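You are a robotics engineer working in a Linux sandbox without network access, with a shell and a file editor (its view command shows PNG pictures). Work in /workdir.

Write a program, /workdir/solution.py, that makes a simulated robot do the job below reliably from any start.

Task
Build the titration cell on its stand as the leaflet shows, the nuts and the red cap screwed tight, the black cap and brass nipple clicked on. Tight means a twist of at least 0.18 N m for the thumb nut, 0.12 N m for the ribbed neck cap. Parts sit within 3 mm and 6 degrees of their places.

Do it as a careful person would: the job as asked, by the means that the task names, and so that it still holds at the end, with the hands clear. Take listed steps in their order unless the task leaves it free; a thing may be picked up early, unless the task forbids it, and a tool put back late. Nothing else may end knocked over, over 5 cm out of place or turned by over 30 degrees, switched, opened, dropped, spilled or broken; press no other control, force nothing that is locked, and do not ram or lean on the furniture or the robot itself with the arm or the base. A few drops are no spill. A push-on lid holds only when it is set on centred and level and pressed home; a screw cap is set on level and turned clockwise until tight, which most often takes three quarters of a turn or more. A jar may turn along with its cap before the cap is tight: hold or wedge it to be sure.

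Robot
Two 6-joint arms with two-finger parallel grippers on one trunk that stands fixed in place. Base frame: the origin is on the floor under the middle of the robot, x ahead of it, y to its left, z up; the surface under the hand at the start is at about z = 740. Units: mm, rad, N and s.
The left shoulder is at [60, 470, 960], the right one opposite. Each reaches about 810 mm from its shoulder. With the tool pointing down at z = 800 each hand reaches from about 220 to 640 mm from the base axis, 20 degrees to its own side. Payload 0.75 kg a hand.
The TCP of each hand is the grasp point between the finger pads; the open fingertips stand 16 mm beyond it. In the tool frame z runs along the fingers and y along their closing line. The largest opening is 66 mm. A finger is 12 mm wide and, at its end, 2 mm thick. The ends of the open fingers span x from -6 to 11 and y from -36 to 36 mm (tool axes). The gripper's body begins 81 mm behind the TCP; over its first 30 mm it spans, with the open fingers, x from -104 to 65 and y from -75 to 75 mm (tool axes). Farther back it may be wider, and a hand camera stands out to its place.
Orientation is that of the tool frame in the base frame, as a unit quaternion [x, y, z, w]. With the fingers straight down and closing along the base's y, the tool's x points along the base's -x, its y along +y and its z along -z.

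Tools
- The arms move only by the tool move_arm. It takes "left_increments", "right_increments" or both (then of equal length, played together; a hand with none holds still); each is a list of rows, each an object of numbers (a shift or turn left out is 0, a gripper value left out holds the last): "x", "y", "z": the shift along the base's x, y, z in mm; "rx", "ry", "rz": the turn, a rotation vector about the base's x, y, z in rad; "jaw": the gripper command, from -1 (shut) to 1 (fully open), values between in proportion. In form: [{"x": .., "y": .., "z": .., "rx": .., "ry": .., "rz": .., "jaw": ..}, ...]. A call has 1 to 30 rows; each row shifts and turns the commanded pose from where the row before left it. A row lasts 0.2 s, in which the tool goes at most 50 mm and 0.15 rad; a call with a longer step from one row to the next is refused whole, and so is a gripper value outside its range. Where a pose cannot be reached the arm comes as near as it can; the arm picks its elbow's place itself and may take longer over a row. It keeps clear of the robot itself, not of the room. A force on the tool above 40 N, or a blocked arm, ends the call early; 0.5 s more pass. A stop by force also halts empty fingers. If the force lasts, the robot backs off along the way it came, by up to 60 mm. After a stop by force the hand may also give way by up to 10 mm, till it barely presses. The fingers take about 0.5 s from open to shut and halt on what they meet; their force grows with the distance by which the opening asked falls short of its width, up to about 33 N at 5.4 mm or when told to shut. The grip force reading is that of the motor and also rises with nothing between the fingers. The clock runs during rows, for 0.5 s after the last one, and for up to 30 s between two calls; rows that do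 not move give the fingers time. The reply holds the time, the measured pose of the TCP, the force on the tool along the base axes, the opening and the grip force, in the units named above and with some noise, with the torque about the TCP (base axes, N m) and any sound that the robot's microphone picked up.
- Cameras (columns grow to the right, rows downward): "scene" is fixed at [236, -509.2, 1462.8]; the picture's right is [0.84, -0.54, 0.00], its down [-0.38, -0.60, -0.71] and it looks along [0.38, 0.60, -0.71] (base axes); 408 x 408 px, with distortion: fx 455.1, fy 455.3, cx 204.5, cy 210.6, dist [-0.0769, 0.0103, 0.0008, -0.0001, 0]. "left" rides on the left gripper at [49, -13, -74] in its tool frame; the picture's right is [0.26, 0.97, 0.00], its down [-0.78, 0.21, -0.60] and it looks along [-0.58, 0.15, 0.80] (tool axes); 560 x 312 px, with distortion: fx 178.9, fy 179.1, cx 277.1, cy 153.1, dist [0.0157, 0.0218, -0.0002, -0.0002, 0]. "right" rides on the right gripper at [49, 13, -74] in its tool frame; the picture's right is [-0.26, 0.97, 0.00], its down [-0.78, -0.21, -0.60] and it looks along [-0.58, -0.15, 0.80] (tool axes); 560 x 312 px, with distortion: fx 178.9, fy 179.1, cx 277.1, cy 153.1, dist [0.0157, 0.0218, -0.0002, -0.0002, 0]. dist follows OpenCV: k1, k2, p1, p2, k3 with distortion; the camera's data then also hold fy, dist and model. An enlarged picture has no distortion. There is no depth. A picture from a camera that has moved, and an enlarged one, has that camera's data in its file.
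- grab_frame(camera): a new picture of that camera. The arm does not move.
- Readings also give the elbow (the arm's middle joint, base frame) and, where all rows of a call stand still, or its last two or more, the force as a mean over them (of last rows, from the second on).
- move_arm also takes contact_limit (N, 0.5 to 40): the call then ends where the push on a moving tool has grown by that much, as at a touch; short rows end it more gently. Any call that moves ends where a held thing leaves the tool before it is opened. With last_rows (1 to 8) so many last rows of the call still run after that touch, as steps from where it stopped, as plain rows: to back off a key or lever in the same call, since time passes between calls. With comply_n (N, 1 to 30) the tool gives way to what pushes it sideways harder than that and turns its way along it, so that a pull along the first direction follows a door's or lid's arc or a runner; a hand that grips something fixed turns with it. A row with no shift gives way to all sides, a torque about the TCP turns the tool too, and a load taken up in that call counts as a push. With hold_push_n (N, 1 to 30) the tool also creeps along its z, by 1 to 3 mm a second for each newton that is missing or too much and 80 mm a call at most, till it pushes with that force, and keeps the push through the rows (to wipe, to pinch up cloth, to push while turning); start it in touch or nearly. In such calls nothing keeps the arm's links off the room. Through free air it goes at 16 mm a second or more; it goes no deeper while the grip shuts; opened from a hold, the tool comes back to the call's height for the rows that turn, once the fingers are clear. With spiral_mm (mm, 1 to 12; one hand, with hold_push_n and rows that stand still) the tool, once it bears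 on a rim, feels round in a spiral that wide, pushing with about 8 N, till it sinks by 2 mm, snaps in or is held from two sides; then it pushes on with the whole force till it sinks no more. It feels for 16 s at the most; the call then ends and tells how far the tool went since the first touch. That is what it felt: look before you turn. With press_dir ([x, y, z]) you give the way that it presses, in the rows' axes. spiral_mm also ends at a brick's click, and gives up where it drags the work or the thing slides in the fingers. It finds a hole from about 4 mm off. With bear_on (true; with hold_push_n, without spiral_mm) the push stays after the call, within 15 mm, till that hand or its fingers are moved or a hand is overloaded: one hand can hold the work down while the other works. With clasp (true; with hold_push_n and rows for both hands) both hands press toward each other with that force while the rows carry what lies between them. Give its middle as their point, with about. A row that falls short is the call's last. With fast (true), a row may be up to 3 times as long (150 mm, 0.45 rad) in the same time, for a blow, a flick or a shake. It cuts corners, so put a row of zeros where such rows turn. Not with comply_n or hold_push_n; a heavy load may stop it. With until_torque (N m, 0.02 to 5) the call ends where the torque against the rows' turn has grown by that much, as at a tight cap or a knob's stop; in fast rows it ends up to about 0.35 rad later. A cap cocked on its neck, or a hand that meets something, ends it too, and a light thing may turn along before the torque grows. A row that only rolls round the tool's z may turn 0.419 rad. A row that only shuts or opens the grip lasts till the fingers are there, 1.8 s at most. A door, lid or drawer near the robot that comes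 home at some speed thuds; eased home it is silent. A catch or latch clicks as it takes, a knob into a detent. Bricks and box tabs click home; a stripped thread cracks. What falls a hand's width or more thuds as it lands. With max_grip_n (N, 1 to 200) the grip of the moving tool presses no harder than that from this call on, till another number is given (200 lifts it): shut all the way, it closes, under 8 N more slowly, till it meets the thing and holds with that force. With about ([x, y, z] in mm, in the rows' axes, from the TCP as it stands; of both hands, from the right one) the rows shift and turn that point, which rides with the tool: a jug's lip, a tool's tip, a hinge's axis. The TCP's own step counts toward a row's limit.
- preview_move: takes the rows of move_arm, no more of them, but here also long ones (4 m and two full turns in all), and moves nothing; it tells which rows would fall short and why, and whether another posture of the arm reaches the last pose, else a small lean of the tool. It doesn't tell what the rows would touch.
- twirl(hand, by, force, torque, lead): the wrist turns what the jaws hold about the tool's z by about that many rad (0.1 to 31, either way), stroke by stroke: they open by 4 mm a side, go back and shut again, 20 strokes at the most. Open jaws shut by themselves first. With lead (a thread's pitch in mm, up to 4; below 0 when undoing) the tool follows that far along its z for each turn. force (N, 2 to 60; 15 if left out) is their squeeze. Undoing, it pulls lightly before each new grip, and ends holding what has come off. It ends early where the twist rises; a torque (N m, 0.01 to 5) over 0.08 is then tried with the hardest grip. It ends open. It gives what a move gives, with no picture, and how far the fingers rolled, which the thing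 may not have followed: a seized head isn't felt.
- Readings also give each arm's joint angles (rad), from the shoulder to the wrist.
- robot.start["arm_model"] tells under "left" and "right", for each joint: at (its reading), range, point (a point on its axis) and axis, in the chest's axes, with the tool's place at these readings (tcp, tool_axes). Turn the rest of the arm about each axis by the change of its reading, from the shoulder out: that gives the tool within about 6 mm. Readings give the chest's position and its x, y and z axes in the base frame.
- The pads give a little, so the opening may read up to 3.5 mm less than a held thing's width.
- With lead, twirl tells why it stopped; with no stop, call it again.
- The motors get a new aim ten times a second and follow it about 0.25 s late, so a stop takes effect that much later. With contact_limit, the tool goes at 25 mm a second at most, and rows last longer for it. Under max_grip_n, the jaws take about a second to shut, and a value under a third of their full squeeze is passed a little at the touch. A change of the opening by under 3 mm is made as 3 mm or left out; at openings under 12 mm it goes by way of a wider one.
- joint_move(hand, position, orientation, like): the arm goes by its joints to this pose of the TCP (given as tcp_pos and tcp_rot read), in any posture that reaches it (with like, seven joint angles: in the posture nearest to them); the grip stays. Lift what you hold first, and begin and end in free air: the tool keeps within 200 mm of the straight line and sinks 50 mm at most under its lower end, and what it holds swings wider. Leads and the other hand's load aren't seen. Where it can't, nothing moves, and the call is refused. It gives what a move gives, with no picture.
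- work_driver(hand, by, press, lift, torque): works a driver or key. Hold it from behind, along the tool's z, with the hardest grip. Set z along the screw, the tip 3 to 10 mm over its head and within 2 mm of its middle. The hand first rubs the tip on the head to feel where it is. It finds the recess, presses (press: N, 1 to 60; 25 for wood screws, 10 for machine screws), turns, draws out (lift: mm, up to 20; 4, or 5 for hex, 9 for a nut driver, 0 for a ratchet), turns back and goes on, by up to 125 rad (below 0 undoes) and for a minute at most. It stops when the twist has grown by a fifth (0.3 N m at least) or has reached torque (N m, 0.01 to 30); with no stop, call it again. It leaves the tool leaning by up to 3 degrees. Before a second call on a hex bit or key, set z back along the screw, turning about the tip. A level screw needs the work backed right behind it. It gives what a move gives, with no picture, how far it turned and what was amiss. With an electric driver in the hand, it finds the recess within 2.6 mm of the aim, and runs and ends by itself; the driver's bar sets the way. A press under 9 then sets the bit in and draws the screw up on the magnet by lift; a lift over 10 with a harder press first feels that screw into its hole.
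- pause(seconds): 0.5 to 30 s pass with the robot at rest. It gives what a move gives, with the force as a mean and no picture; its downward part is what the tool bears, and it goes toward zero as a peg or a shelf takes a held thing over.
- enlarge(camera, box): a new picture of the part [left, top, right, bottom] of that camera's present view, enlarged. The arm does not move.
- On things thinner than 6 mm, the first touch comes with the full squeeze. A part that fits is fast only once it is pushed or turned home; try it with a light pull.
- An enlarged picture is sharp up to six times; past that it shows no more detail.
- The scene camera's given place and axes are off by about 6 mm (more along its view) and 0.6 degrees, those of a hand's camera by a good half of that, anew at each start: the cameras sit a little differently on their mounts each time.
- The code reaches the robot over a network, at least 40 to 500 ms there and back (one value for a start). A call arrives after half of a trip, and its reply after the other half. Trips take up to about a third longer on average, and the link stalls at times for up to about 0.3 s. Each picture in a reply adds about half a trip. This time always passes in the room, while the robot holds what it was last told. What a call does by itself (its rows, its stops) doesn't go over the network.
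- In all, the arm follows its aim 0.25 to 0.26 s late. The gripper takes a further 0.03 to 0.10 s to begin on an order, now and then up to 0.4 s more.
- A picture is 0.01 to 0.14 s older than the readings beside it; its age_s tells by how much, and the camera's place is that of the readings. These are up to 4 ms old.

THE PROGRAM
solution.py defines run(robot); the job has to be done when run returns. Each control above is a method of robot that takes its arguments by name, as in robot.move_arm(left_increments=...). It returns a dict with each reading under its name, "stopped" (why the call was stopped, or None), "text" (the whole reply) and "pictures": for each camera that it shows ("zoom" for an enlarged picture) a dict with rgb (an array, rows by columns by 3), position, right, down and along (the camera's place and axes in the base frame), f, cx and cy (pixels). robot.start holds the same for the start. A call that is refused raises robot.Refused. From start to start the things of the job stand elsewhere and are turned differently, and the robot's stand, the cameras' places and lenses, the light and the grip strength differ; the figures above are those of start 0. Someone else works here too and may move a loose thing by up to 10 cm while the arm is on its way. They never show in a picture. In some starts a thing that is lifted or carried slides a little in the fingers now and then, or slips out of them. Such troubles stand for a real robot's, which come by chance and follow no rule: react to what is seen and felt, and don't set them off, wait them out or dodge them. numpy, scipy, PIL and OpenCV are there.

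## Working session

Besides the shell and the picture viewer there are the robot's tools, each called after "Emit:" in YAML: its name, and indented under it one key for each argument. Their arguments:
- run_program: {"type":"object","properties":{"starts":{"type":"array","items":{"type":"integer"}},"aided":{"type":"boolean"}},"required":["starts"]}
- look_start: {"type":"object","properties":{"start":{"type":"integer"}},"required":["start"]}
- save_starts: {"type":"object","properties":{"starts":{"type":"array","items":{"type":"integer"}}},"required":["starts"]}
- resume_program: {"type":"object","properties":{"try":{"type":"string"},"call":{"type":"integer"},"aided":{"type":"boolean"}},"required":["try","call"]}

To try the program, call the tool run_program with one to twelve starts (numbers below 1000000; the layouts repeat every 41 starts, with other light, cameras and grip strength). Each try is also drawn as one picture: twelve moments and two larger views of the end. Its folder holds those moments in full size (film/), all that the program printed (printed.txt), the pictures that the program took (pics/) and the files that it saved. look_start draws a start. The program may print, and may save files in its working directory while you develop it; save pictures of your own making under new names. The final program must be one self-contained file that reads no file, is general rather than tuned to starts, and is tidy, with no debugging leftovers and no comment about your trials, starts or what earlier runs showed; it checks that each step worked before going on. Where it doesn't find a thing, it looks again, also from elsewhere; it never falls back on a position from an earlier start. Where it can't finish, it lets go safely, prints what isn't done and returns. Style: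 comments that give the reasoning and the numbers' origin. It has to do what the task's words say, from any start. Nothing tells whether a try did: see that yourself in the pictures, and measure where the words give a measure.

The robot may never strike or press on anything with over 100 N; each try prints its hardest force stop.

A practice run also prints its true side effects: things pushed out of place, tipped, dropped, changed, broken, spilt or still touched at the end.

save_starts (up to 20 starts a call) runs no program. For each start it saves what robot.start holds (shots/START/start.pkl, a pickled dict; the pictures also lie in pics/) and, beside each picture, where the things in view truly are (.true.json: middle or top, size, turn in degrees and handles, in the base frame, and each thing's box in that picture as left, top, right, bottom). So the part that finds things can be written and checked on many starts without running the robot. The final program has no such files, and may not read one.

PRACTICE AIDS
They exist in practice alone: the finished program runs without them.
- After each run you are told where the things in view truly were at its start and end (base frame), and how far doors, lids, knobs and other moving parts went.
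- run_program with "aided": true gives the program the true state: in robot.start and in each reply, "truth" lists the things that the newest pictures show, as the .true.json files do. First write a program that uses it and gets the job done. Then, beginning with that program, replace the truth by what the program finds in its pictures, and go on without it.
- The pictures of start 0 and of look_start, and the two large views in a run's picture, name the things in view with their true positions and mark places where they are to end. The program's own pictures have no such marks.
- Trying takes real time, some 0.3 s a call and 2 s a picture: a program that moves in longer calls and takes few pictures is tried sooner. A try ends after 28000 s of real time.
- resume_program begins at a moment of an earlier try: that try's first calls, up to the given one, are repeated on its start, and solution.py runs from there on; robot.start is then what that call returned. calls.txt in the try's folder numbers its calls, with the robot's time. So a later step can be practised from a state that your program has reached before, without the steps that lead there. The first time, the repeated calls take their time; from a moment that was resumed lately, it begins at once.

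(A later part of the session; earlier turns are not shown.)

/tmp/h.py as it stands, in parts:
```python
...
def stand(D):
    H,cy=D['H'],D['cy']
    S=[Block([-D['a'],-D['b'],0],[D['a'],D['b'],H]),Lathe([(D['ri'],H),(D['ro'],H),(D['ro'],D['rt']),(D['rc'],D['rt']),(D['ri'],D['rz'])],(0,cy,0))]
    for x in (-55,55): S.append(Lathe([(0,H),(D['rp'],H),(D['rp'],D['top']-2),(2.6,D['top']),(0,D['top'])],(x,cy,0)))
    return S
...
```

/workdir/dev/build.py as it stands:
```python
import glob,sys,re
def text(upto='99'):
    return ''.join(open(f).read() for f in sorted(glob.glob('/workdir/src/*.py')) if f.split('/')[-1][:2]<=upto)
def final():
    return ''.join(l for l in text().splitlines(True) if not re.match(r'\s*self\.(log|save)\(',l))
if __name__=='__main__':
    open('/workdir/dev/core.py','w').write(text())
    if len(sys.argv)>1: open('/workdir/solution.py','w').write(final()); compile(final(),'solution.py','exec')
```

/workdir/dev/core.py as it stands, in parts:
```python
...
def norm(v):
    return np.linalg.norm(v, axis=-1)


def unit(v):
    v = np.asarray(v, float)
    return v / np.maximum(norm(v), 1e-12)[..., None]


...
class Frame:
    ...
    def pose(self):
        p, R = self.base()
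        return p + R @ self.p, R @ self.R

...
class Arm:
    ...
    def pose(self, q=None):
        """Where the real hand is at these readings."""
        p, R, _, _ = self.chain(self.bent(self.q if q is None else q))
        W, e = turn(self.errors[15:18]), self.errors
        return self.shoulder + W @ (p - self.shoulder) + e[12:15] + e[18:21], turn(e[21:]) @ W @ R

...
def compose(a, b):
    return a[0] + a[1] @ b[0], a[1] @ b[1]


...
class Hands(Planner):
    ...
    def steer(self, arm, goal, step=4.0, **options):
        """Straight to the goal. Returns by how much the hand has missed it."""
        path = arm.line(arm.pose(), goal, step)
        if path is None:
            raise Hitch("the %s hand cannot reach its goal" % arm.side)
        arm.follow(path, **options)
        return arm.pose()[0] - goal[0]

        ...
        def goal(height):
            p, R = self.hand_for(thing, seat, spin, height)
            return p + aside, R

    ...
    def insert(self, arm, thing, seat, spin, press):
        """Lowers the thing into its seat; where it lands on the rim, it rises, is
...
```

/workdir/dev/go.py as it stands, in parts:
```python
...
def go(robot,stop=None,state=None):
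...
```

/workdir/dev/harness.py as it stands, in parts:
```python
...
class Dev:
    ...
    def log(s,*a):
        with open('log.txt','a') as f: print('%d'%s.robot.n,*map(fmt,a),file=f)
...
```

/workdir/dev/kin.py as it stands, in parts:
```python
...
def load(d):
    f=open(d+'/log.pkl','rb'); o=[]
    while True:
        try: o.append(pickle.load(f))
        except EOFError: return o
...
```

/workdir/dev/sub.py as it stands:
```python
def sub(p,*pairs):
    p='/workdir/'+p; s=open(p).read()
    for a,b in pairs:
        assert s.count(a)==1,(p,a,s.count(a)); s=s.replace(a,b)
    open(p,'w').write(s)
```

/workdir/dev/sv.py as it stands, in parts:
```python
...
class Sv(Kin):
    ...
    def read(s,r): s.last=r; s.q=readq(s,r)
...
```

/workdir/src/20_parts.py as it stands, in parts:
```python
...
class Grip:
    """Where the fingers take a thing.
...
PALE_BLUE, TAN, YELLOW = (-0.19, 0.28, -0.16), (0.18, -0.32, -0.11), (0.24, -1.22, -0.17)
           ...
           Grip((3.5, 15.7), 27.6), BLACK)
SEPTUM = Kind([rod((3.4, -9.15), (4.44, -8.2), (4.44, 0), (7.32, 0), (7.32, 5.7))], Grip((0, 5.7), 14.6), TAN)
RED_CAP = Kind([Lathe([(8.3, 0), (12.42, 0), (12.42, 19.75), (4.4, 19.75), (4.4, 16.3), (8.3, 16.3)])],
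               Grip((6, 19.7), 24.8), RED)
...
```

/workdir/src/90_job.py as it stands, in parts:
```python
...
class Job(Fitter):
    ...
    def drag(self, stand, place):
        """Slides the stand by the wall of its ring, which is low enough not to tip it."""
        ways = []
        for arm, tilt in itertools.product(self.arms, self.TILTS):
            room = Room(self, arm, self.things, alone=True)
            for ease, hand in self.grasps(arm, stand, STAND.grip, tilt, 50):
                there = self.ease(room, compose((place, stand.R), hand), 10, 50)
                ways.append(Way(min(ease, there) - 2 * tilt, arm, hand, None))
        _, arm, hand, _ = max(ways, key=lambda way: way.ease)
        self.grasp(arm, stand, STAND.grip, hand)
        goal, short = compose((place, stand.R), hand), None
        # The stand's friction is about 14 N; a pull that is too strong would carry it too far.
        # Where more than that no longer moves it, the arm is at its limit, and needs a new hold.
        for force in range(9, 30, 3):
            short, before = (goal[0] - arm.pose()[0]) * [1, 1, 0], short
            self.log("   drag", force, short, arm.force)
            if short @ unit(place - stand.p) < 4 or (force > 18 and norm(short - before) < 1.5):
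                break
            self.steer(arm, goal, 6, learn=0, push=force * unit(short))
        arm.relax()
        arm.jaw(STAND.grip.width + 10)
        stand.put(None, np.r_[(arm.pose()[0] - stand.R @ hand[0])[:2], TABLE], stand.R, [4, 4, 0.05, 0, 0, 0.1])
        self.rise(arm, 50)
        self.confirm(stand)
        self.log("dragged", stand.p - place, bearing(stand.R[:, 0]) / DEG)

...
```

```bash
cd /workdir; cat > /tmp/a.py <<'E'
import kin,numpy as np,glob,re
np.set_printoptions(precision=2,suppress=True,linewidth=200)
L=kin.load('/workdir/runs/080_start225')
for n in (87,88,89,104,105,106,122,123,124,125):
    c=L[n]; rows=c[2].get('left_increments',[]); r=c[3]
    print(n,c[1],len(rows),np.sum([[x.get(k,0) for k in ('x','y','z','rx','ry','rz')] for x in rows],0) if rows else '', r['left_tcp_pos'],r['left_ft_force'],r['left_torque'],r['left_joint angles'],r['left_finger_gap'])
print(L[88][3]['text'])
for d in sorted(glob.glob('/workdir/runs/0[78]*_start*')):
    try: T=open(d+'/log.txt').read()
    except: continue
    D=re.findall(r'drag (\d+) \[(.*?)\] \[(.*?)\]',T)
    if D and d.split('/')[-1][:3] in('076','079','080'): print(d.split('/')[-1],' '.join('%s:%.0f/%.0fN'%(f,np.linalg.norm(np.array(a.split(),float)),np.linalg.norm(np.array(b.split(),float)[:2])) for f,a,b in D),T.count('blocked'))
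E
cd dev; python3 - < /tmp/a.py
```

```text
87 move_arm 2 [0 0 0 0 0 0] [443.0, 56.0, 799.6] [3.4, -4.6, -0.2] [0.0, -0.09, 0.12] [0.82, 0.899, 0.0, 1.014, 0.014, 1.182, 0.065] 7.8
88 move_arm 21 [-111.8  -106.9   -18.3    -0.02    0.09   -0.02] [426.8, 24.5, 800.1] [0.9, -2.3, 2.1] [0.24, -0.18, 0.1] [0.874, 0.963, 0.0, 0.887, 0.024, 1.251, 0.225] 7.8
89 joint_move 0  [426.7, 24.5, 800.1] [-3.9, 4.3, 1.7] [0.06, -0.06, 0.02] [0.874, 0.963, 0.0, 0.887, 0.026, 1.251, 0.225] 7.8
104 move_arm 2 [0 0 0 0 0 0] [422.8, 27.2, 801.0] [-6.4, 7.0, 1.3] [-0.15, -0.08, 0.13] [0.88, 0.939, 0.0, 0.932, 0.012, 1.229, 0.059] 7.8
105 move_arm 15 [-90.5  -79.1    1.7   -0.05   0.06  -0.01] [410.9, 5.3, 801.5] [-3.0, 1.9, -4.2] [0.11, -0.23, 0.01] [0.915, 0.993, 0.0, 0.824, 0.026, 1.288, 0.192] 7.5
106 joint_move 0  [410.9, 5.1, 801.4] [-3.3, 5.2, 1.5] [-0.06, -0.07, -0.04] [0.915, 0.993, 0.0, 0.822, 0.026, 1.288, 0.192] 7.5
122 move_arm 2 [0 0 0 0 0 0] [407.2, 8.5, 798.1] [-4.5, 5.4, 2.0] [-0.17, -0.08, -0.11] [0.92, 0.969, 0.0, 0.883, 0.017, 1.25, 0.042] 7.8
123 move_arm 11 [-74.6  -60.7    6.7   -0.05   0.05  -0.01] [390.1, -12.6, 799.1] [9.1, 17.9, -1.6] [0.18, -0.21, -0.07] [0.96, 1.004, 0.0, 0.81, 0.033, 1.285, 0.159] 7.5
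124 move_arm 7 [-6.8  -9.8  29.1  -0.05 -0.   -0.01] [359.2, -32.9, 800.6] [10.4, 9.4, -2.0] [0.45, -0.6, 0.1] [1.016, 1.002, 0.0, 0.808, 0.059, 1.288, 0.164] 7.5
125 move_arm 2 [ 35.4   25.7  -17.8    0.05  -0.02   0.05] [349.2, -37.7, 801.7] [-8.4, 4.4, -9.0] [-0.05, -0.29, 0.07] [1.031, 1.0, 0.0, 0.81, 0.068, 1.292, 0.166] 7.1
time_s: 229.8
left_tcp_pos: [426.8, 24.5, 800.1]
left_tcp_rot: [0.315, 0.949, -0.02, 0.012]
left_ft_force: [0.9, -2.3, 2.1]
left_torque: [0.24, -0.18, 0.1]
left_finger_gap: 7.8
left_grip_force: 32.9
left_joint angles: [0.874, 0.963, 0.0, 0.887, 0.024, 1.251, 0.225]
left_elbow: [240.1, 254.9, 1082.0]
right_tcp_pos: [325.5, -331.1, 1019.3]
right_tcp_rot: [-0.215, 0.972, 0.044, 0.084]
right_ft_force: [0.3, 1.2, 1.3]
right_torque: [-0.07, 0.1, -0.04]
right_finger_gap: 66.0
right_grip_force: 0.1
right_joint angles: [0.452, -0.304, 0.0, 2.037, 0.049, 1.225, 0.002]
right_elbow: [30.0, -484.0, 1264.0]
left joints allow a turn about the tool's z of: [3.142, -2.793]
chest position: [-0.2, -0.3, 959.9]
chest axes: [[1.0, -0.0002, 0.0], [0.0002, 1.0, 0.0001], [0.0, -0.0001, 1.0]]
stops so far: 1
stopped in row 18 (left hand): the arm was blocked; the commanded pose is now the measured one
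076_start20 9:120/5N 9:65/1N 12:32/22N 15:10/19N 18:0/17N 1
076_start21 9:122/8N 12:7/19N 15:5/17N 18:1/19N 0
076_start22 9:49/8N 12:2/19N 0
076_start23 9:102/5N 12:5/17N 0
076_start24 9:105/1N 12:4/17N 0
076_start25 9:92/6N 12:10/16N 15:5/21N 18:2/21N 0
076_start26 9:159/6N 12:12/17N 15:9/20N 18:8/22N 21:6/21N 24:3/17N 0
076_start27 9:111/8N 12:7/17N 0
076_start28 9:86/2N 12:8/19N 15:2/14N 0
076_start29 9:66/1N 12:6/17N 0
079_start209 9:69/0N 12:4/16N 0
079_start210 9:81/1N 12:6/17N 0
079_start211 9:112/2N 12:6/19N 15:3/15N 0
079_start212 9:110/6N 12:41/20N 15:4/14N 18:3/19N 0
079_start214 9:77/9N 12:27/21N 15:3/16N 0
079_start215 9:121/5N 12:4/19N 0
079_start216 9:99/11N 12:5/18N 0
079_start217 9:183/1N 12:43/19N 15:35/27N 18:36/26N 9:20/2N 12:7/18N 15:1/14N 1
079_start218 9:77/2N 12:4/17N 0
079_start219 9:61/3N 12:6/17N 0
079_start220 9:47/1N 12:4/18N 0
080_start213 9:94/2N 12:5/18N 0
080_start221 9:114/0N 12:12/18N 15:5/20N 0
080_start222 9:107/4N 12:5/16N 0
080_start223 9:83/2N 12:18/20N 15:3/19N 0
080_start224 9:82/0N 12:4/18N 0
080_start225 9:122/5N 9:88/10N 9:65/7N 12:39/20N 15:2/14N 2
080_start226 9:120/2N 12:3/17N 0
080_start227 9:50/3N 12:3/17N 0
080_start228 9:102/2N 12:4/16N 0
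080_start229 9:105/1N 12:6/16N 0
080_start230 9:93/7N 12:10/16N 15:1/11N 0
080_start231 9:158/3N 12:8/16N 15:5/18N 18:2/23N 0
```

```bash
cd /workdir; cat > /tmp/a.py <<'E'
import sys; sys.path.insert(0,'dev')
from sub import sub
sub('src/90_job.py',('''        goal, short = compose((place, stand.R), hand), None
        # The stand's friction is about 14 N; a pull that is too strong would carry it too far.
        # Where more than that no longer moves it, the arm is at its limit, and needs a new hold.
        for force in range(9, 30, 3):
            short, before = (goal[0] - arm.pose()[0]) * [1, 1, 0], short
            self.log("   drag", force, short, arm.force)
            if short @ unit(place - stand.p) < 4 or (force > 18 and norm(short - before) < 1.5):
                break
            self.steer(arm, goal, 6, learn=0, push=force * unit(short))
''','''        (goal, R), force = compose((place, stand.R), hand), 9
        # The stand's friction is 14 N or more, and a pull that is too strong would carry it too
        # far. So it goes in legs of 35 mm, and the pull grows whenever a leg falls short.
        while force < 30 and (short := (goal - arm.pose()[0]) * [1, 1, 0]) @ unit(place - stand.p) > 4:
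            leg, way = min(norm(short), 35), unit(short)
            self.log("   drag", force, short, arm.force)
            lag = -self.steer(arm, (goal - short + leg * way, R), 6, learn=0, push=force * way) @ way
            if force > 17 and lag > leg - 1.5:
                break      # the arm is at its limit, and needs a new hold
            force += 3 * (lag > 4)
'''))
E
python3 /tmp/a.py; python3 dev/build.py; cat > solution.py <<'E'
import sys; sys.path.insert(0,'/workdir/dev')
from go import *
def run(robot): go(robot, stop='stand')
E
python3 - <<'E'
import cv2,numpy as np,glob
fs=[glob.glob('/workdir/runs/080_start%d/fits/%04d_*.jpg'%a)[0] for a in ((213,649),(213,650),(223,616),(223,617))]
im=[cv2.imread(f) for f in fs]; cv2.imwrite('/tmp/m.png',np.vstack([np.hstack(im[:2]),np.hstack(im[2:])]))
E
```

```text
(no output)
```

View /tmp/m.png

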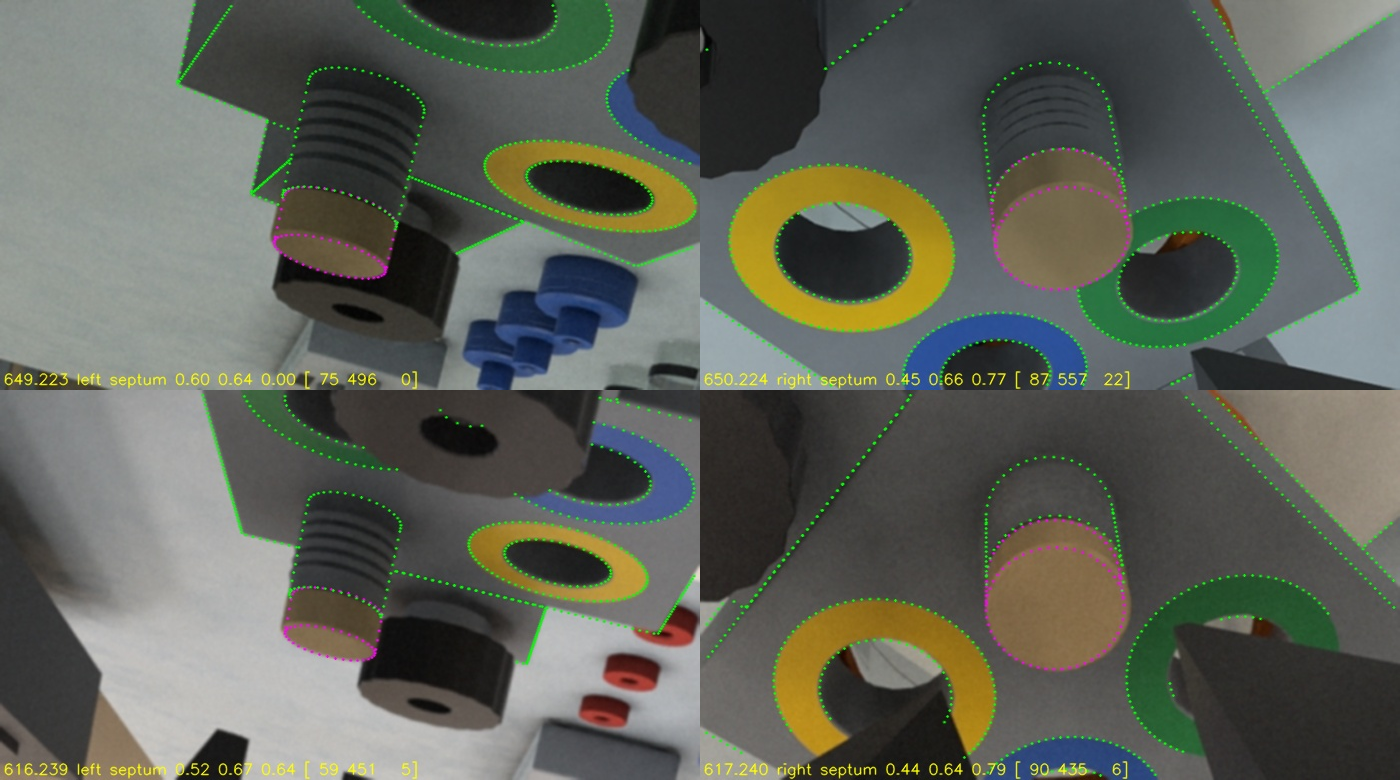

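```bash
cd /workdir; cat > /tmp/a.py <<'E'
import sys; sys.path.insert(0,'dev')
from sub import sub
sub('src/20_parts.py',('''(7.32, 0), (7.32, 5.7))], Grip((0, 5.7), 14.6), TAN)''','''(7.32, 0), (7.32, 5.7))],
              Grip((0, 5.7), 14.6), TAN, bold=0.9)'''))
E
python3 /tmp/a.py; python3 dev/build.py; grep -h -B3 "LOST gasket" runs/080_*/log.txt runs/076_*/log.txt| cut -c1-120; grep -h -A8 "LOST gasket" runs/080_start226/log.txt | cut -c1-120;  grep -h -B3 "AGAIN gasket" runs/080_*/log.txt | cut -c1-120
```

```text
294    lower 1.2 3.3 [ 0.7 -0.5  2.1] [ 0.5 -0.3  3.5]
295    lower -0.8 2.3 [ 0.8 -0.4  3.1] [0.6 0.2 8.3]
298.158 right gasket 0.23 0.39 0.52 [363 244 221] d [0.3 0.7 2.2] [ 1.6 -0.7  0. ] 0.31s
298 LOST gasket it is not in its place
--
290    lower 0.4 1.0 [ 0.  -0.6  0.5] [ 0.2 -1.2  2.1]
291    lower -1.6 0.7 [ 1.1 -0.4  2.4] [ 1.4 -1.1  8.3]
294.138 right gasket 0.23 0.30 0.66 [405 302 105] d [-3.   0.6  8.5] [-1.3 -4.9  0. ] 2.34s
294 LOST gasket it is not in its place
--
283 TEXT stops so far: 1
284 TEXT stops so far: 1
285.129 left gasket 0.01 [205] d [-0.4 -5.2  0. ] [-0. -0. -0.] 0.32s
285 LOST gasket it is not where it was
294 LOST gasket it is not in its place
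297.139 left stand 0.66 0.66 0.67 0.35 [278  76  47  32] d [ 0.6 -0.7 -0.5] [-0.1  0.   0. ] 2.09s
297 SAVED lost call 297
299.140 left gasket 0.65 [200] d [-1.1 -0.6 -6.4] [ 0.1  0.3 -0. ] 0.48s
299.141 left gasket 0.65 [201] d [-0.9  0.6 -6.3] [-13.9   2.5   0. ] 0.44s
299.142 left gasket 0.65 [201] d [ 0.  -0.2 -6.3] [-4.8 13.5  0. ] 0.35s
299.143 left gasket 0.45 [180] d [-2.6  1.9 -6. ] [ 1.2  6.7 -0. ] 0.46s
299.144 left gasket 0.52 [195] d [-1.8 -0.8 -5.9] [11.7 -1.6 -0. ] 0.40s
299.145 left gasket 0.37 [205] d [-1.5 -1.2 -2.9] [ 3.5 -4.3 -0. ] 0.38s
313.165 right gasket 0.63 0.77 0.56 [436 221  98] d [1.9 0.2 2.1] [1.8 3.5 0.1] 0.65s
314.166 left gasket 0.62 0.63 0.60 [185 109 257] d [-0.6 -0.2  0.3] [-0.   0.  -0.1] 0.34s
314 SEATED gasket [0.9 1.5 2. ] 3.89
314 AGAIN gasket
```

Emit:
run_program:
  starts: [225,217,20,212,26,218]

```text
start 225: the program ran to its end; ended at 249 s after 100 calls; force stops 0; side effects: none; picture: runs/081_start225/film.png
truly, at the start (base frame, mm): cell stand middle [463.0, 87.0, 813.0], turned -66.0 degrees; cell cup middle [619.0, 177.0, 777.0], turned -116.0 degrees; cell gasket middle [426.0, 238.0, 745.0], turned -90.0 degrees; cell head middle [431.0, 405.0, 754.0], turned -102.0 degrees; spacer middle [546.0, -122.0, 784.0], turned -116.0 degrees; spacer middle [522.0, -171.0, 784.0], turned -116.0 degrees; small stir bar middle [498.0, -220.0, 756.0], turned -116.0 degrees; joint sleeve middle [497.0, -97.0, 754.0], turned -116.0 degrees; joint sleeve middle [473.0, -147.0, 754.0], turned -116.0 degrees; joint sleeve middle [448.0, -196.0, 754.0], turned -116.0 degrees; septum plug middle [424.0, -245.0, 751.0], turned -116.0 degrees; generator electrode middle [659.0, -161.0, 806.0],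 turned -98.0 degrees; indicator electrode middle [644.0, -260.0, 810.0], turned -98.0 degrees; gas inlet middle [666.0, -111.0, 807.0], turned -98.0 degrees; bead tube middle [652.0, -210.0, 848.0], turned -98.0 degrees; vent stopper middle [473.0, -270.0, 754.0], turned -116.0 degrees
truly, at the end (base frame, mm): cell stand middle [380.0, -4.0, 813.0], turned -64.0 degrees; cell cup middle [619.0, 177.0, 777.0], turned -116.0 degrees; cell gasket middle [426.0, 238.0, 745.0], turned -90.0 degrees; cell head middle [431.0, 405.0, 754.0], turned -102.0 degrees; spacer middle [546.0, -122.0, 784.0], turned -116.0 degrees; spacer middle [522.0, -171.0, 784.0], turned -116.0 degrees; small stir bar middle [498.0, -220.0, 756.0], turned -116.0 degrees; joint sleeve middle [497.0, -97.0, 754.0], turned -116.0 degrees; joint sleeve middle [473.0, -147.0, 754.0], turned -116.0 degrees; joint sleeve middle [448.0, -196.0, 754.0], turned -116.0 degrees; septum plug middle [424.0, -245.0, 751.0], turned -116.0 degrees; generator electrode middle [659.0, -161.0, 806.0], turned -98.0 degrees; indicator electrode middle [644.0, -260.0, 810.0], turned -98.0 degrees; gas inlet middle [666.0, -111.0, 807.0], turned -98.0 degrees; bead tube middle [652.0, -210.0, 848.0], turned -98.0 degrees; vent stopper middle [473.0, -270.0, 754.0], turned -116.0 degrees
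stopped after stand

start 217: the program ran to its end; ended at 206 s after 98 calls; force stops 0; side effects: none; picture: runs/081_start217/film.png
truly, at the start (base frame, mm): cell stand middle [527.0, 90.0, 813.0], turned -96.0 degrees; cell cup middle [665.0, 119.0, 777.0], turned -78.0 degrees; cell gasket middle [374.0, 184.0, 745.0], turned -88.0 degrees; cell head middle [403.0, 375.0, 754.0], turned -64.0 degrees; spacer middle [479.0, -100.0, 784.0], turned -67.0 degrees; spacer middle [500.0, -150.0, 784.0], turned -67.0 degrees; small stir bar middle [522.0, -201.0, 756.0], turned -67.0 degrees; joint sleeve middle [428.0, -121.0, 754.0], turned -67.0 degrees; joint sleeve middle [450.0, -172.0, 754.0], turned -67.0 degrees; joint sleeve middle [471.0, -223.0, 754.0], turned -67.0 degrees; septum plug middle [492.0, -273.0, 751.0], turned -67.0 degrees; generator electrode middle [663.0, -113.0, 806.0], turned -90.0 degrees; indicator electrode middle [664.0, -213.0, 810.0], turned -90.0 degrees; gas inlet middle [663.0, -63.0, 807.0], turned -90.0 degrees; bead tube middle [664.0, -163.0, 848.0], turned -90.0 degrees; vent stopper middle [543.0, -252.0, 754.0], turned -67.0 degrees
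truly, at the end (base frame, mm): cell stand middle [376.0, 9.0, 813.0], turned -103.0 degrees; cell cup middle [665.0, 119.0, 777.0], turned -78.0 degrees; cell gasket middle [374.0, 184.0, 745.0], turned -88.0 degrees; cell head middle [403.0, 375.0, 754.0], turned -64.0 degrees; spacer middle [479.0, -100.0, 784.0], turned -67.0 degrees; spacer middle [500.0, -150.0, 784.0], turned -67.0 degrees; small stir bar middle [522.0, -201.0, 756.0], turned -67.0 degrees; joint sleeve middle [428.0, -121.0, 754.0], turned -67.0 degrees; joint sleeve middle [450.0, -172.0, 754.0], turned -67.0 degrees; joint sleeve middle [471.0, -223.0, 754.0], turned -67.0 degrees; septum plug middle [492.0, -273.0, 751.0], turned -67.0 degrees; generator electrode middle [663.0, -113.0, 806.0], turned -90.0 degrees; indicator electrode middle [664.0, -213.0, 810.0], turned -90.0 degrees; gas inlet middle [663.0, -63.0, 807.0], turned -90.0 degrees; bead tube middle [664.0, -163.0, 848.0], turned -90.0 degrees; vent stopper middle [543.0, -252.0, 754.0], turned -67.0 degrees
stopped after stand

start 20: the program ran to its end; ended at 207 s after 114 calls; force stops 0; side effects: none; picture: runs/081_start20/film.png
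truly, at the start (base frame, mm): cell stand middle [463.0, 87.0, 813.0], turned -66.0 degrees; cell cup middle [619.0, 177.0, 777.0], turned -116.0 degrees; cell gasket middle [426.0, 238.0, 745.0], turned -90.0 degrees; cell head middle [431.0, 405.0, 754.0], turned -102.0 degrees; spacer middle [546.0, -122.0, 784.0], turned -116.0 degrees; spacer middle [522.0, -171.0, 784.0], turned -116.0 degrees; small stir bar middle [498.0, -220.0, 756.0], turned -116.0 degrees; joint sleeve middle [497.0, -97.0, 754.0], turned -116.0 degrees; joint sleeve middle [473.0, -147.0, 754.0], turned -116.0 degrees; joint sleeve middle [448.0, -196.0, 754.0], turned -116.0 degrees; septum plug middle [424.0, -245.0, 751.0], turned -116.0 degrees; generator electrode middle [659.0, -161.0, 806.0], turned -98.0 degrees; indicator electrode middle [644.0, -260.0, 810.0], turned -98.0 degrees; gas inlet middle [666.0, -111.0, 807.0], turned -98.0 degrees; bead tube middle [652.0, -210.0, 848.0], turned -98.0 degrees; vent stopper middle [473.0, -270.0, 754.0], turned -116.0 degrees
truly, at the end (base frame, mm): cell stand middle [380.0, -1.0, 813.0], turned -57.0 degrees; cell cup middle [619.0, 177.0, 777.0], turned -116.0 degrees; cell gasket middle [426.0, 238.0, 745.0], turned -90.0 degrees; cell head middle [431.0, 405.0, 754.0], turned -102.0 degrees; spacer middle [546.0, -122.0, 784.0], turned -116.0 degrees; spacer middle [522.0, -171.0, 784.0], turned -116.0 degrees; small stir bar middle [498.0, -220.0, 756.0], turned -116.0 degrees; joint sleeve middle [497.0, -97.0, 754.0], turned -116.0 degrees; joint sleeve middle [473.0, -147.0, 754.0], turned -116.0 degrees; joint sleeve middle [448.0, -196.0, 754.0], turned -116.0 degrees; septum plug middle [424.0, -245.0, 751.0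], turned -116.0 degrees; generator electrode middle [659.0, -161.0, 806.0], turned -98.0 degrees; indicator electrode middle [644.0, -260.0, 810.0], turned -98.0 degrees; gas inlet middle [666.0, -111.0, 807.0], turned -98.0 degrees; bead tube middle [652.0, -210.0, 848.0], turned -98.0 degrees; vent stopper middle [473.0, -270.0, 754.0], turned -116.0 degrees
stopped after stand

start 212: the program ran to its end; ended at 205 s after 97 calls; force stops 0; side effects: none; picture: runs/081_start212/film.png
truly, at the start (base frame, mm): cell stand middle [476.0, 52.0, 813.0], turned -86.0 degrees; cell cup middle [651.0, 153.0, 777.0], turned -70.0 degrees; cell gasket middle [409.0, 198.0, 745.0], turned -123.0 degrees; cell head middle [427.0, 414.0, 754.0], turned -68.0 degrees; spacer middle [539.0, -112.0, 784.0], turned -93.0 degrees; spacer middle [536.0, -167.0, 784.0], turned -93.0 degrees; small stir bar middle [533.0, -222.0, 756.0], turned -93.0 degrees; joint sleeve middle [484.0, -109.0, 754.0], turned -93.0 degrees; joint sleeve middle [481.0, -164.0, 754.0], turned -93.0 degrees; joint sleeve middle [478.0, -219.0, 754.0], turned -93.0 degrees; septum plug middle [475.0, -274.0, 751.0], turned -93.0 degrees; generator electrode middle [658.0, -130.0, 806.0], turned -93.0 degrees; indicator electrode middle [652.0, -229.0, 810.0], turned -93.0 degrees; gas inlet middle [661.0, -80.0, 807.0], turned -93.0 degrees; bead tube middle [655.0, -179.0, 848.0], turned -93.0 degrees; vent stopper middle [530.0, -277.0, 754.0], turned -93.0 degrees
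truly, at the end (base frame, mm): cell stand middle [368.0, -2.0, 813.0], turned -90.0 degrees; cell cup middle [651.0, 153.0, 777.0], turned -70.0 degrees; cell gasket middle [409.0, 198.0, 745.0], turned -123.0 degrees; cell head middle [427.0, 414.0, 754.0], turned -68.0 degrees; spacer middle [539.0, -112.0, 784.0], turned -93.0 degrees; spacer middle [536.0, -167.0, 784.0], turned -93.0 degrees; small stir bar middle [533.0, -222.0, 756.0], turned -93.0 degrees; joint sleeve middle [484.0, -109.0, 754.0], turned -93.0 degrees; joint sleeve middle [481.0, -164.0, 754.0], turned -93.0 degrees; joint sleeve middle [478.0, -219.0, 754.0], turned -93.0 degrees; septum plug middle [475.0, -274.0, 751.0], turned -93.0 degrees; generator electrode middle [658.0, -130.0, 806.0], turned -93.0 degrees; indicator electrode middle [652.0, -229.0, 810.0], turned -93.0 degrees; gas inlet middle [661.0, -80.0, 807.0], turned -93.0 degrees; bead tube middle [655.0, -179.0, 848.0], turned -93.0 degrees; vent stopper middle [530.0, -277.0, 754.0], turned -93.0 degrees
stopped after stand

start 26: the program ran to its end; ended at 185 s after 95 calls; force stops 0; side effects: none; picture: runs/081_start26/film.png
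truly, at the start (base frame, mm): cell stand middle [520.0, 58.0, 813.0], turned -81.0 degrees; cell cup middle [654.0, 202.0, 777.0], turned -107.0 degrees; cell gasket middle [414.0, 209.0, 745.0], turned -98.0 degrees; cell head middle [437.0, 407.0, 754.0], turned -109.0 degrees; spacer middle [513.0, -91.0, 784.0], turned -77.0 degrees; spacer middle [525.0, -145.0, 784.0], turned -77.0 degrees; small stir bar middle [537.0, -198.0, 756.0], turned -77.0 degrees; joint sleeve middle [459.0, -103.0, 754.0], turned -77.0 degrees; joint sleeve middle [471.0, -157.0, 754.0], turned -77.0 degrees; joint sleeve middle [483.0, -210.0, 754.0], turned -77.0 degrees; septum plug middle [495.0, -264.0, 751.0], turned -77.0 degrees; generator electrode middle [639.0, -163.0, 806.0], turned -81.0 degrees; indicator electrode middle [655.0, -262.0, 810.0], turned -81.0 degrees; gas inlet middle [631.0, -113.0, 807.0], turned -81.0 degrees; bead tube middle [647.0, -212.0, 848.0], turned -81.0 degrees; vent stopper middle [549.0, -252.0, 754.0], turned -77.0 degrees
truly, at the end (base frame, mm): cell stand middle [350.0, 17.0, 813.0], turned -78.0 degrees; cell cup middle [654.0, 202.0, 777.0], turned -107.0 degrees; cell gasket middle [414.0, 209.0, 745.0], turned -98.0 degrees; cell head middle [437.0, 407.0, 754.0], turned -109.0 degrees; spacer middle [513.0, -91.0, 784.0], turned -77.0 degrees; spacer middle [525.0, -145.0, 784.0], turned -77.0 degrees; small stir bar middle [537.0, -198.0, 756.0], turned -77.0 degrees; joint sleeve middle [459.0, -103.0, 754.0], turned -77.0 degrees; joint sleeve middle [471.0, -157.0, 754.0], turned -77.0 degrees; joint sleeve middle [483.0, -210.0, 754.0], turned -77.0 degrees; septum plug middle [495.0, -264.0, 751.0], turned -77.0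 degrees; generator electrode middle [639.0, -163.0, 806.0], turned -81.0 degrees; indicator electrode middle [655.0, -262.0, 810.0], turned -81.0 degrees; gas inlet middle [631.0, -113.0, 807.0], turned -81.0 degrees; bead tube middle [647.0, -212.0, 848.0], turned -81.0 degrees; vent stopper middle [549.0, -252.0, 754.0], turned -77.0 degrees
stopped after stand

start 218: the program ran to its end; ended at 183 s after 96 calls; force stops 0; side effects: none; picture: runs/081_start218/film.png
truly, at the start (base frame, mm): cell stand middle [501.0, 68.0, 813.0], turned -110.0 degrees; cell cup middle [650.0, 174.0, 777.0], turned -82.0 degrees; cell gasket middle [394.0, 240.0, 745.0], turned -97.0 degrees; cell head middle [363.0, 391.0, 754.0], turned -79.0 degrees; spacer middle [443.0, -77.0, 784.0], turned -73.0 degrees; spacer middle [459.0, -129.0, 784.0], turned -73.0 degrees; small stir bar middle [475.0, -182.0, 756.0], turned -73.0 degrees; joint sleeve middle [390.0, -93.0, 754.0], turned -73.0 degrees; joint sleeve middle [407.0, -145.0, 754.0], turned -73.0 degrees; joint sleeve middle [423.0, -198.0, 754.0], turned -73.0 degrees; septum plug middle [439.0, -250.0, 751.0], turned -73.0 degrees; generator electrode middle [661.0, -170.0, 806.0], turned -94.0 degrees; indicator electrode middle [654.0, -270.0, 810.0], turned -94.0 degrees; gas inlet middle [664.0, -121.0, 807.0], turned -94.0 degrees; bead tube middle [657.0, -220.0, 848.0], turned -94.0 degrees; vent stopper middle [491.0, -234.0, 754.0], turned -73.0 degrees
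truly, at the end (base frame, mm): cell stand middle [430.0, 92.0, 813.0], turned -109.0 degrees; cell cup middle [650.0, 174.0, 777.0], turned -82.0 degrees; cell gasket middle [394.0, 240.0, 745.0], turned -97.0 degrees; cell head middle [363.0, 391.0, 754.0], turned -79.0 degrees; spacer middle [443.0, -77.0, 784.0], turned -73.0 degrees; spacer middle [459.0, -129.0, 784.0], turned -73.0 degrees; small stir bar middle [475.0, -182.0, 756.0], turned -73.0 degrees; joint sleeve middle [390.0, -93.0, 754.0], turned -73.0 degrees; joint sleeve middle [407.0, -145.0, 754.0], turned -73.0 degrees; joint sleeve middle [423.0, -198.0, 754.0], turned -73.0 degrees; septum plug middle [439.0, -250.0, 751.0], turned -73.0 degrees; generator electrode middle [661.0, -170.0, 806.0], turned -94.0 degrees; indicator electrode middle [654.0, -270.0, 810.0], turned -94.0 degrees; gas inlet middle [664.0, -121.0, 807.0], turned -94.0 degrees; bead tube middle [657.0, -220.0, 848.0], turned -94.0 degrees; vent stopper middle [491.0, -234.0, 754.0], turned -73.0 degrees
stopped after stand
```

```bash
cd /workdir; ls; ls runs | tail -20; grep -E "drag|blocked|LOST" runs/081_*/log.txt | head -40; cat dev/stub.py; cat solution.py
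```

```text
dev
pics
runs
shots
solution.py
src
start0
079_start219
079_start220
080_start213
080_start221
080_start222
080_start223
080_start224
080_start225
080_start226
080_start227
080_start228
080_start229
080_start230
080_start231
081_start20
081_start212
081_start217
081_start218
081_start225
081_start26
runs/081_start20/log.txt:82    drag 9 [-78.1 -90.7   0. ] [ 1.3 -0.7  4.7]
runs/081_start20/log.txt:83    drag 12 [-70.7 -78.8   0. ] [ 6.  20.4  3.8]
runs/081_start20/log.txt:84    drag 15 [-61.  -65.7  -0. ] [ 5.6 23.4  5.7]
runs/081_start20/log.txt:85    drag 18 [-47.2 -47.4  -0. ] [ 7.  21.7  7.3]
runs/081_start20/log.txt:86    drag 21 [-33. -28.  -0.] [ 7.6 19.8  5.7]
runs/081_start20/log.txt:87 TEXT stopped in row 6 (left hand): the arm was blocked; the commanded pose is now the measured one
runs/081_start20/log.txt:88 LOST stand the left arm was stopped on its way
runs/081_start20/log.txt:104    drag 9 [-15.  -13.8   0. ] [-0.4  1.7  4.2]
runs/081_start20/log.txt:105    drag 12 [-9. -6.  0.] [ 6.5 17.6  2.7]
runs/081_start20/log.txt:106    drag 15 [-4.9 -2.9  0. ] [14.9 10.7  5.3]
runs/081_start20/log.txt:114 dragged [-3.2  1.  -0. ] -55.90
runs/081_start212/log.txt:86    drag 9 [-97.8 -49.7   0. ] [ 2.6 -2.4  4.7]
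runs/081_start212/log.txt:87    drag 12 [-72.  -40.5   0. ] [15.4  1.8 -1.9]
runs/081_start212/log.txt:88    drag 15 [-49.1 -28.5   0. ] [18.8  5.5 -0.1]
runs/081_start212/log.txt:89    drag 15 [-18.7 -10.1  -0. ] [15.3  7.9  1.3]
runs/081_start212/log.txt:97 dragged [-8.7 -3.6 -0. ] -89.33
runs/081_start217/log.txt:85    drag 9 [-159.6  -86.4    0. ] [ 4.5 -3.1  2.9]
runs/081_start217/log.txt:86    drag 12 [-138.7  -79.7    0. ] [16.6  3.  -2.4]
runs/081_start217/log.txt:87    drag 15 [-111.6  -67.4    0. ] [18.1  1.8 -5. ]
runs/081_start217/log.txt:88    drag 18 [-88.4 -56.1   0. ] [17.   4.5  0.9]
runs/081_start217/log.txt:89    drag 21 [-61.4 -41.    0. ] [17.7  5.2 -9.7]
runs/081_start217/log.txt:90    drag 21 [-23.8 -17.5  -0. ] [16.  10.3  1.6]
runs/081_start217/log.txt:91    drag 24 [-12.  -5.  -0.] [ 8.6 20.3  4.2]
runs/081_start217/log.txt:98 dragged [10.7  2.7  0. ] -103.13
runs/081_start218/log.txt:88    drag 9 [-74.4  21.9   0. ] [-2.6  2.6  5.8]
runs/081_start218/log.txt:89    drag 9 [-40.2   8.   -0. ] [16.7 -6.7 -5.9]
runs/081_start218/log.txt:90    drag 9 [-8.2 -2.5 -0. ] [16.4 -7.9 -5.8]
runs/081_start218/log.txt:96 dragged [3.9 2.2 0. ] -109.01
runs/081_start225/log.txt:89    drag 9 [-79.8 -90.3   0. ] [ 3.  -3.9  8.1]
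runs/081_start225/log.txt:90    drag 12 [-69.5 -75.8   0. ] [ 5.7 17.2 -4.1]
runs/081_start225/log.txt:91    drag 15 [-56.2 -58.1   0. ] [ 5.3 23.1  4.7]
runs/081_start225/log.txt:92    drag 15 [-36.1 -34.3   0. ] [ 7.9 15.9 -2.9]
runs/081_start225/log.txt:93    drag 18 [-15.4 -11.6  -0. ] [ 6.5 21.9  6.9]
runs/081_start225/log.txt:100 dragged [-2.  -2.7 -0. ] -63.82
runs/081_start26/log.txt:83    drag 9 [-155.6  -36.4    0. ] [-3.2  3.1  0.6]
runs/081_start26/log.txt:84    drag 12 [-130.2  -36.2    0. ] [19.6 -0.1 -0.5]
runs/081_start26/log.txt:85    drag 12 [-98.8 -30.9  -0. ] [20.1  1.  -1.2]
runs/081_start26/log.txt:86    drag 12 [-66.2 -23.1  -0. ] [17.4  1.4  0. ]
runs/081_start26/log.txt:87    drag 15 [-38.7 -15.6  -0. ] [17.5  2.9 -0.6]
runs/081_start26/log.txt:88    drag 18 [-12.8  -5.7  -0. ] [21.9 -0.9 -3.4]
import sys; sys.path.insert(0,'/workdir/dev')
from go import *
def run(robot): go(robot)
import sys; sys.path.insert(0,'/workdir/dev')
from go import *
def run(robot): go(robot, stop='stand')
```

```bash
cd /workdir; python3 dev/build.py; cp dev/stub.py solution.py; sed -n 75,120p runs/081_start20/log.txt; cat dev/build.py; cat dev/go.py | head -80
```

```text
71   near tray 0.65 [ 483.7 -180.3  740. ]
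71 find tray 0.65 [ 483.7 -180.3  740. ]
71.51 right rack 0.73 0.73 0.56 0.56 [447  19  84 104] d [-0.3 -0.4  0.8] [ 0.1 -0.4  1.1] 0.52s
71    settle rack 0.61 0.01 [ 655.5 -179.2  740.8]
71.52 right rack 0.35 0.00 0.00 0.27 [101   0   0 113] d [-1.6  3.8 -0. ] [ 0.2 -0.5 -2.6] 0.41s
71.53 right rack 0.25 0.00 0.00 0.00 [225   0   0  16] d [ 2.7 11.6  0.8] [0.2 1.2 2.2] 0.47s
71.54 right rack 0.73 0.51 0.35 0.38 [450  93 112  46] d [-1. -0.  0.] [ 0.1  0.8 -0.1] 0.51s
71    settle rack 0.54 0.00 [ 653.9 -179.2  740. ]
71   blob rack 0.51 14 False 0.61 [ 655.5 -179.2  740. ] 0.00
71 find rack 0.61 [ 655.5 -179.2  740. ]
71.55 left head 0.13 [195] d [ 4.7 -8.7  0.3] [ 0.1  0.1 -1.7] 0.16s
71.56 left head 0.22 [71] d [-1.6 -2.2  0. ] [-0.  -0.  -0.2] 0.10s
71.57 left head 0.25 [78] d [-1.6  1.1  0. ] [-0.  -0.   0.6] 0.11s
71   blob head 0.20 4 False 0.11 [418.8 241.  740. ] 0.00
71.58 left head 0.73 [336] d [-1.  -0.8  0.1] [ 0.1 -0.1 -0.4] 0.16s
71    settle head 0.73 0.00 [422.7 408.8 740.1]
71.59 left head 0.73 [335] d [ 0.5 -1.3  0.1] [ 0.2 -0.1 -9.3] 0.16s
71    settle head 0.73 0.00 [422.7 408.8 740.1]
71.60 left head 0.33 [277] d [ 0.3 -0.9 -0.2] [ 0.1 -0.2 -3.2] 0.15s
71    settle head 0.32 0.00 [454.8 403.1 739.8]
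71.61 left head 0.65 [337] d [-0.   0.   0.1] [-0.  0. -0.] 0.16s
71    settle head 0.65 0.00 [422.6 408.8 740.1]
71   blob head 0.17 0 False 0.73 [422.7 408.8 740. ] 0.00
71 find head 0.73 [422.7 408.8 740. ]
71.62 left gasket 0.60 [154] d [-1.7 -0.7 -0.1] [-0.  -0.1 -0. ] 0.09s
71    settle gasket 0.60 0.00 [420.1 240.5 745.9]
71   blob gasket 0.11 5 False 0.60 [420.1 240.5 746. ] 0.00
71 find gasket 0.60 [420.1 240.5 746. ]
71.63 left red cap 0.74 [51] d [-0.4 -1.2 -0.4] [ 0.  -0.1 -0. ] 0.07s
71    settle red cap 0.74 0.00 [596.  484.4 739.6]
71   blob red cap 0.46 1 False 0.74 [596.  484.4 740. ] 0.00
71 find red cap 0.74 [596.  484.4 740. ]
71.64 left first nut 0.70 [50] d [ 0.  -1.3 -0.2] [ 0.  0. -0.] 0.05s
71    settle first nut 0.69 0.00 [516.9 395.8 739.8]
71   blob first nut 0.50 1 False 0.69 [516.9 395.8 740. ] 0.00
71 find first nut 0.69 [516.9 395.8 740. ]
71.65 left second nut 0.68 [50] d [-0.7 -0.8 -0.3] [-0.  0. -0.] 0.05s
71    settle second nut 0.68 0.00 [639.8 263.4 739.7]
71   blob second nut 0.49 3 False 0.68 [639.8 263.4 740. ] 0.00
71 find second nut 0.68 [639.8 263.4 740. ]
71.66 left black cap 0.61 [38] d [-0.1  0.6 -0.2] [ 0. -0.  0.] 0.07s
71    settle black cap 0.59 0.00 [631.2 382.  739.8]
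71   blob black cap 0.53 4 False 0.59 [631.2 382.  740. ] 0.00
71.67 left black cap 0.62 [42] d [-0.6 -0.6 -0.2] [ 0. -0. -0.] 0.07s
71    settle black cap 0.62 0.00 [631.6 381.9 739.8]
71   blob black cap 0.53 2 False 0.62 [631.6 381.9 740. ] 0.00
import glob,sys,re
def text(upto='99'):
    return ''.join(open(f).read() for f in sorted(glob.glob('/workdir/src/*.py')) if f.split('/')[-1][:2]<=upto)
def final():
    return ''.join(l for l in text().splitlines(True) if not re.match(r'\s*self\.(log|save)\(',l))
if __name__=='__main__':
    open('/workdir/dev/core.py','w').write(text())
    if len(sys.argv)>1: open('/workdir/solution.py','w').write(final()); compile(final(),'solution.py','exec')
from harness import *
import traceback,glob,re
class Rig(Dev,Job):
    stop=None
    def save(s,name):
        Dev.save(s,name.replace(' ','_'))
        if name==s.stop: raise KeyboardInterrupt
    def work(s):
        if not hasattr(s,'done'): s.done=[]
        if not hasattr(s,'to_do'): s.to_do=[n for n in [*POCKETS,*LOOSE,*HOLES] if n not in s.done]
        if not s.done:
            s.survey(); s.done.append('survey'); s.save('survey')
        stand=s.named['stand']
        if 'stand' not in s.done:
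            s.persist(stand,None,lambda: s.pull_near(stand)); s.done.append('stand'); s.save('stand')
        for step in s.steps():
            if step[1] not in s.done:
                s.fit_part(*step); s.done.append(step[1]); s.save(step[1])
        s.withdraw()
def homes(g):
    for t in g.named.values():
        if isinstance(t.home,tuple): t.home=Seat(*t.home,6 if t.home[0].name=='tray' else -t.kind.foot)
def resume(robot,run,name):
    d=glob.glob('/workdir/runs/%s'%run)[0]; n=int(re.findall(r'SAVED %s call (\d+)'%name,open(d+'/log.txt').read())[-1])
    g=restore(d+'/state_%s.pkl'%name,robot,n)
    kinds={'stand':STAND,'tray':TRAY,'rack':RACK,'leaflet':LEAFLET,**LOOSE,**{k:v[0] for k,v in {**POCKETS,**HOLES}.items()}}
    for k,t in g.named.items(): t.kind=kinds[k]
    homes(g)
    return g
def go(robot,stop=None,state=None):
    if state: g=resume(robot,*state)
    else: g=Rig(Log(robot))
    g.stop=stop
    if not hasattr(g,'flaws'): g.flaws=[]
    try: g.work(); print('ALL DONE',g.flaws)
    except KeyboardInterrupt: print('stopped after',stop)
    except Exception as e:
        g.log('FAILED',traceback.format_exc()); g.save('failed'); print('FAILED after',g.done[-1:],repr(e)); g.withdraw()
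    g.log('cpu',time.process_time())
    return g
```

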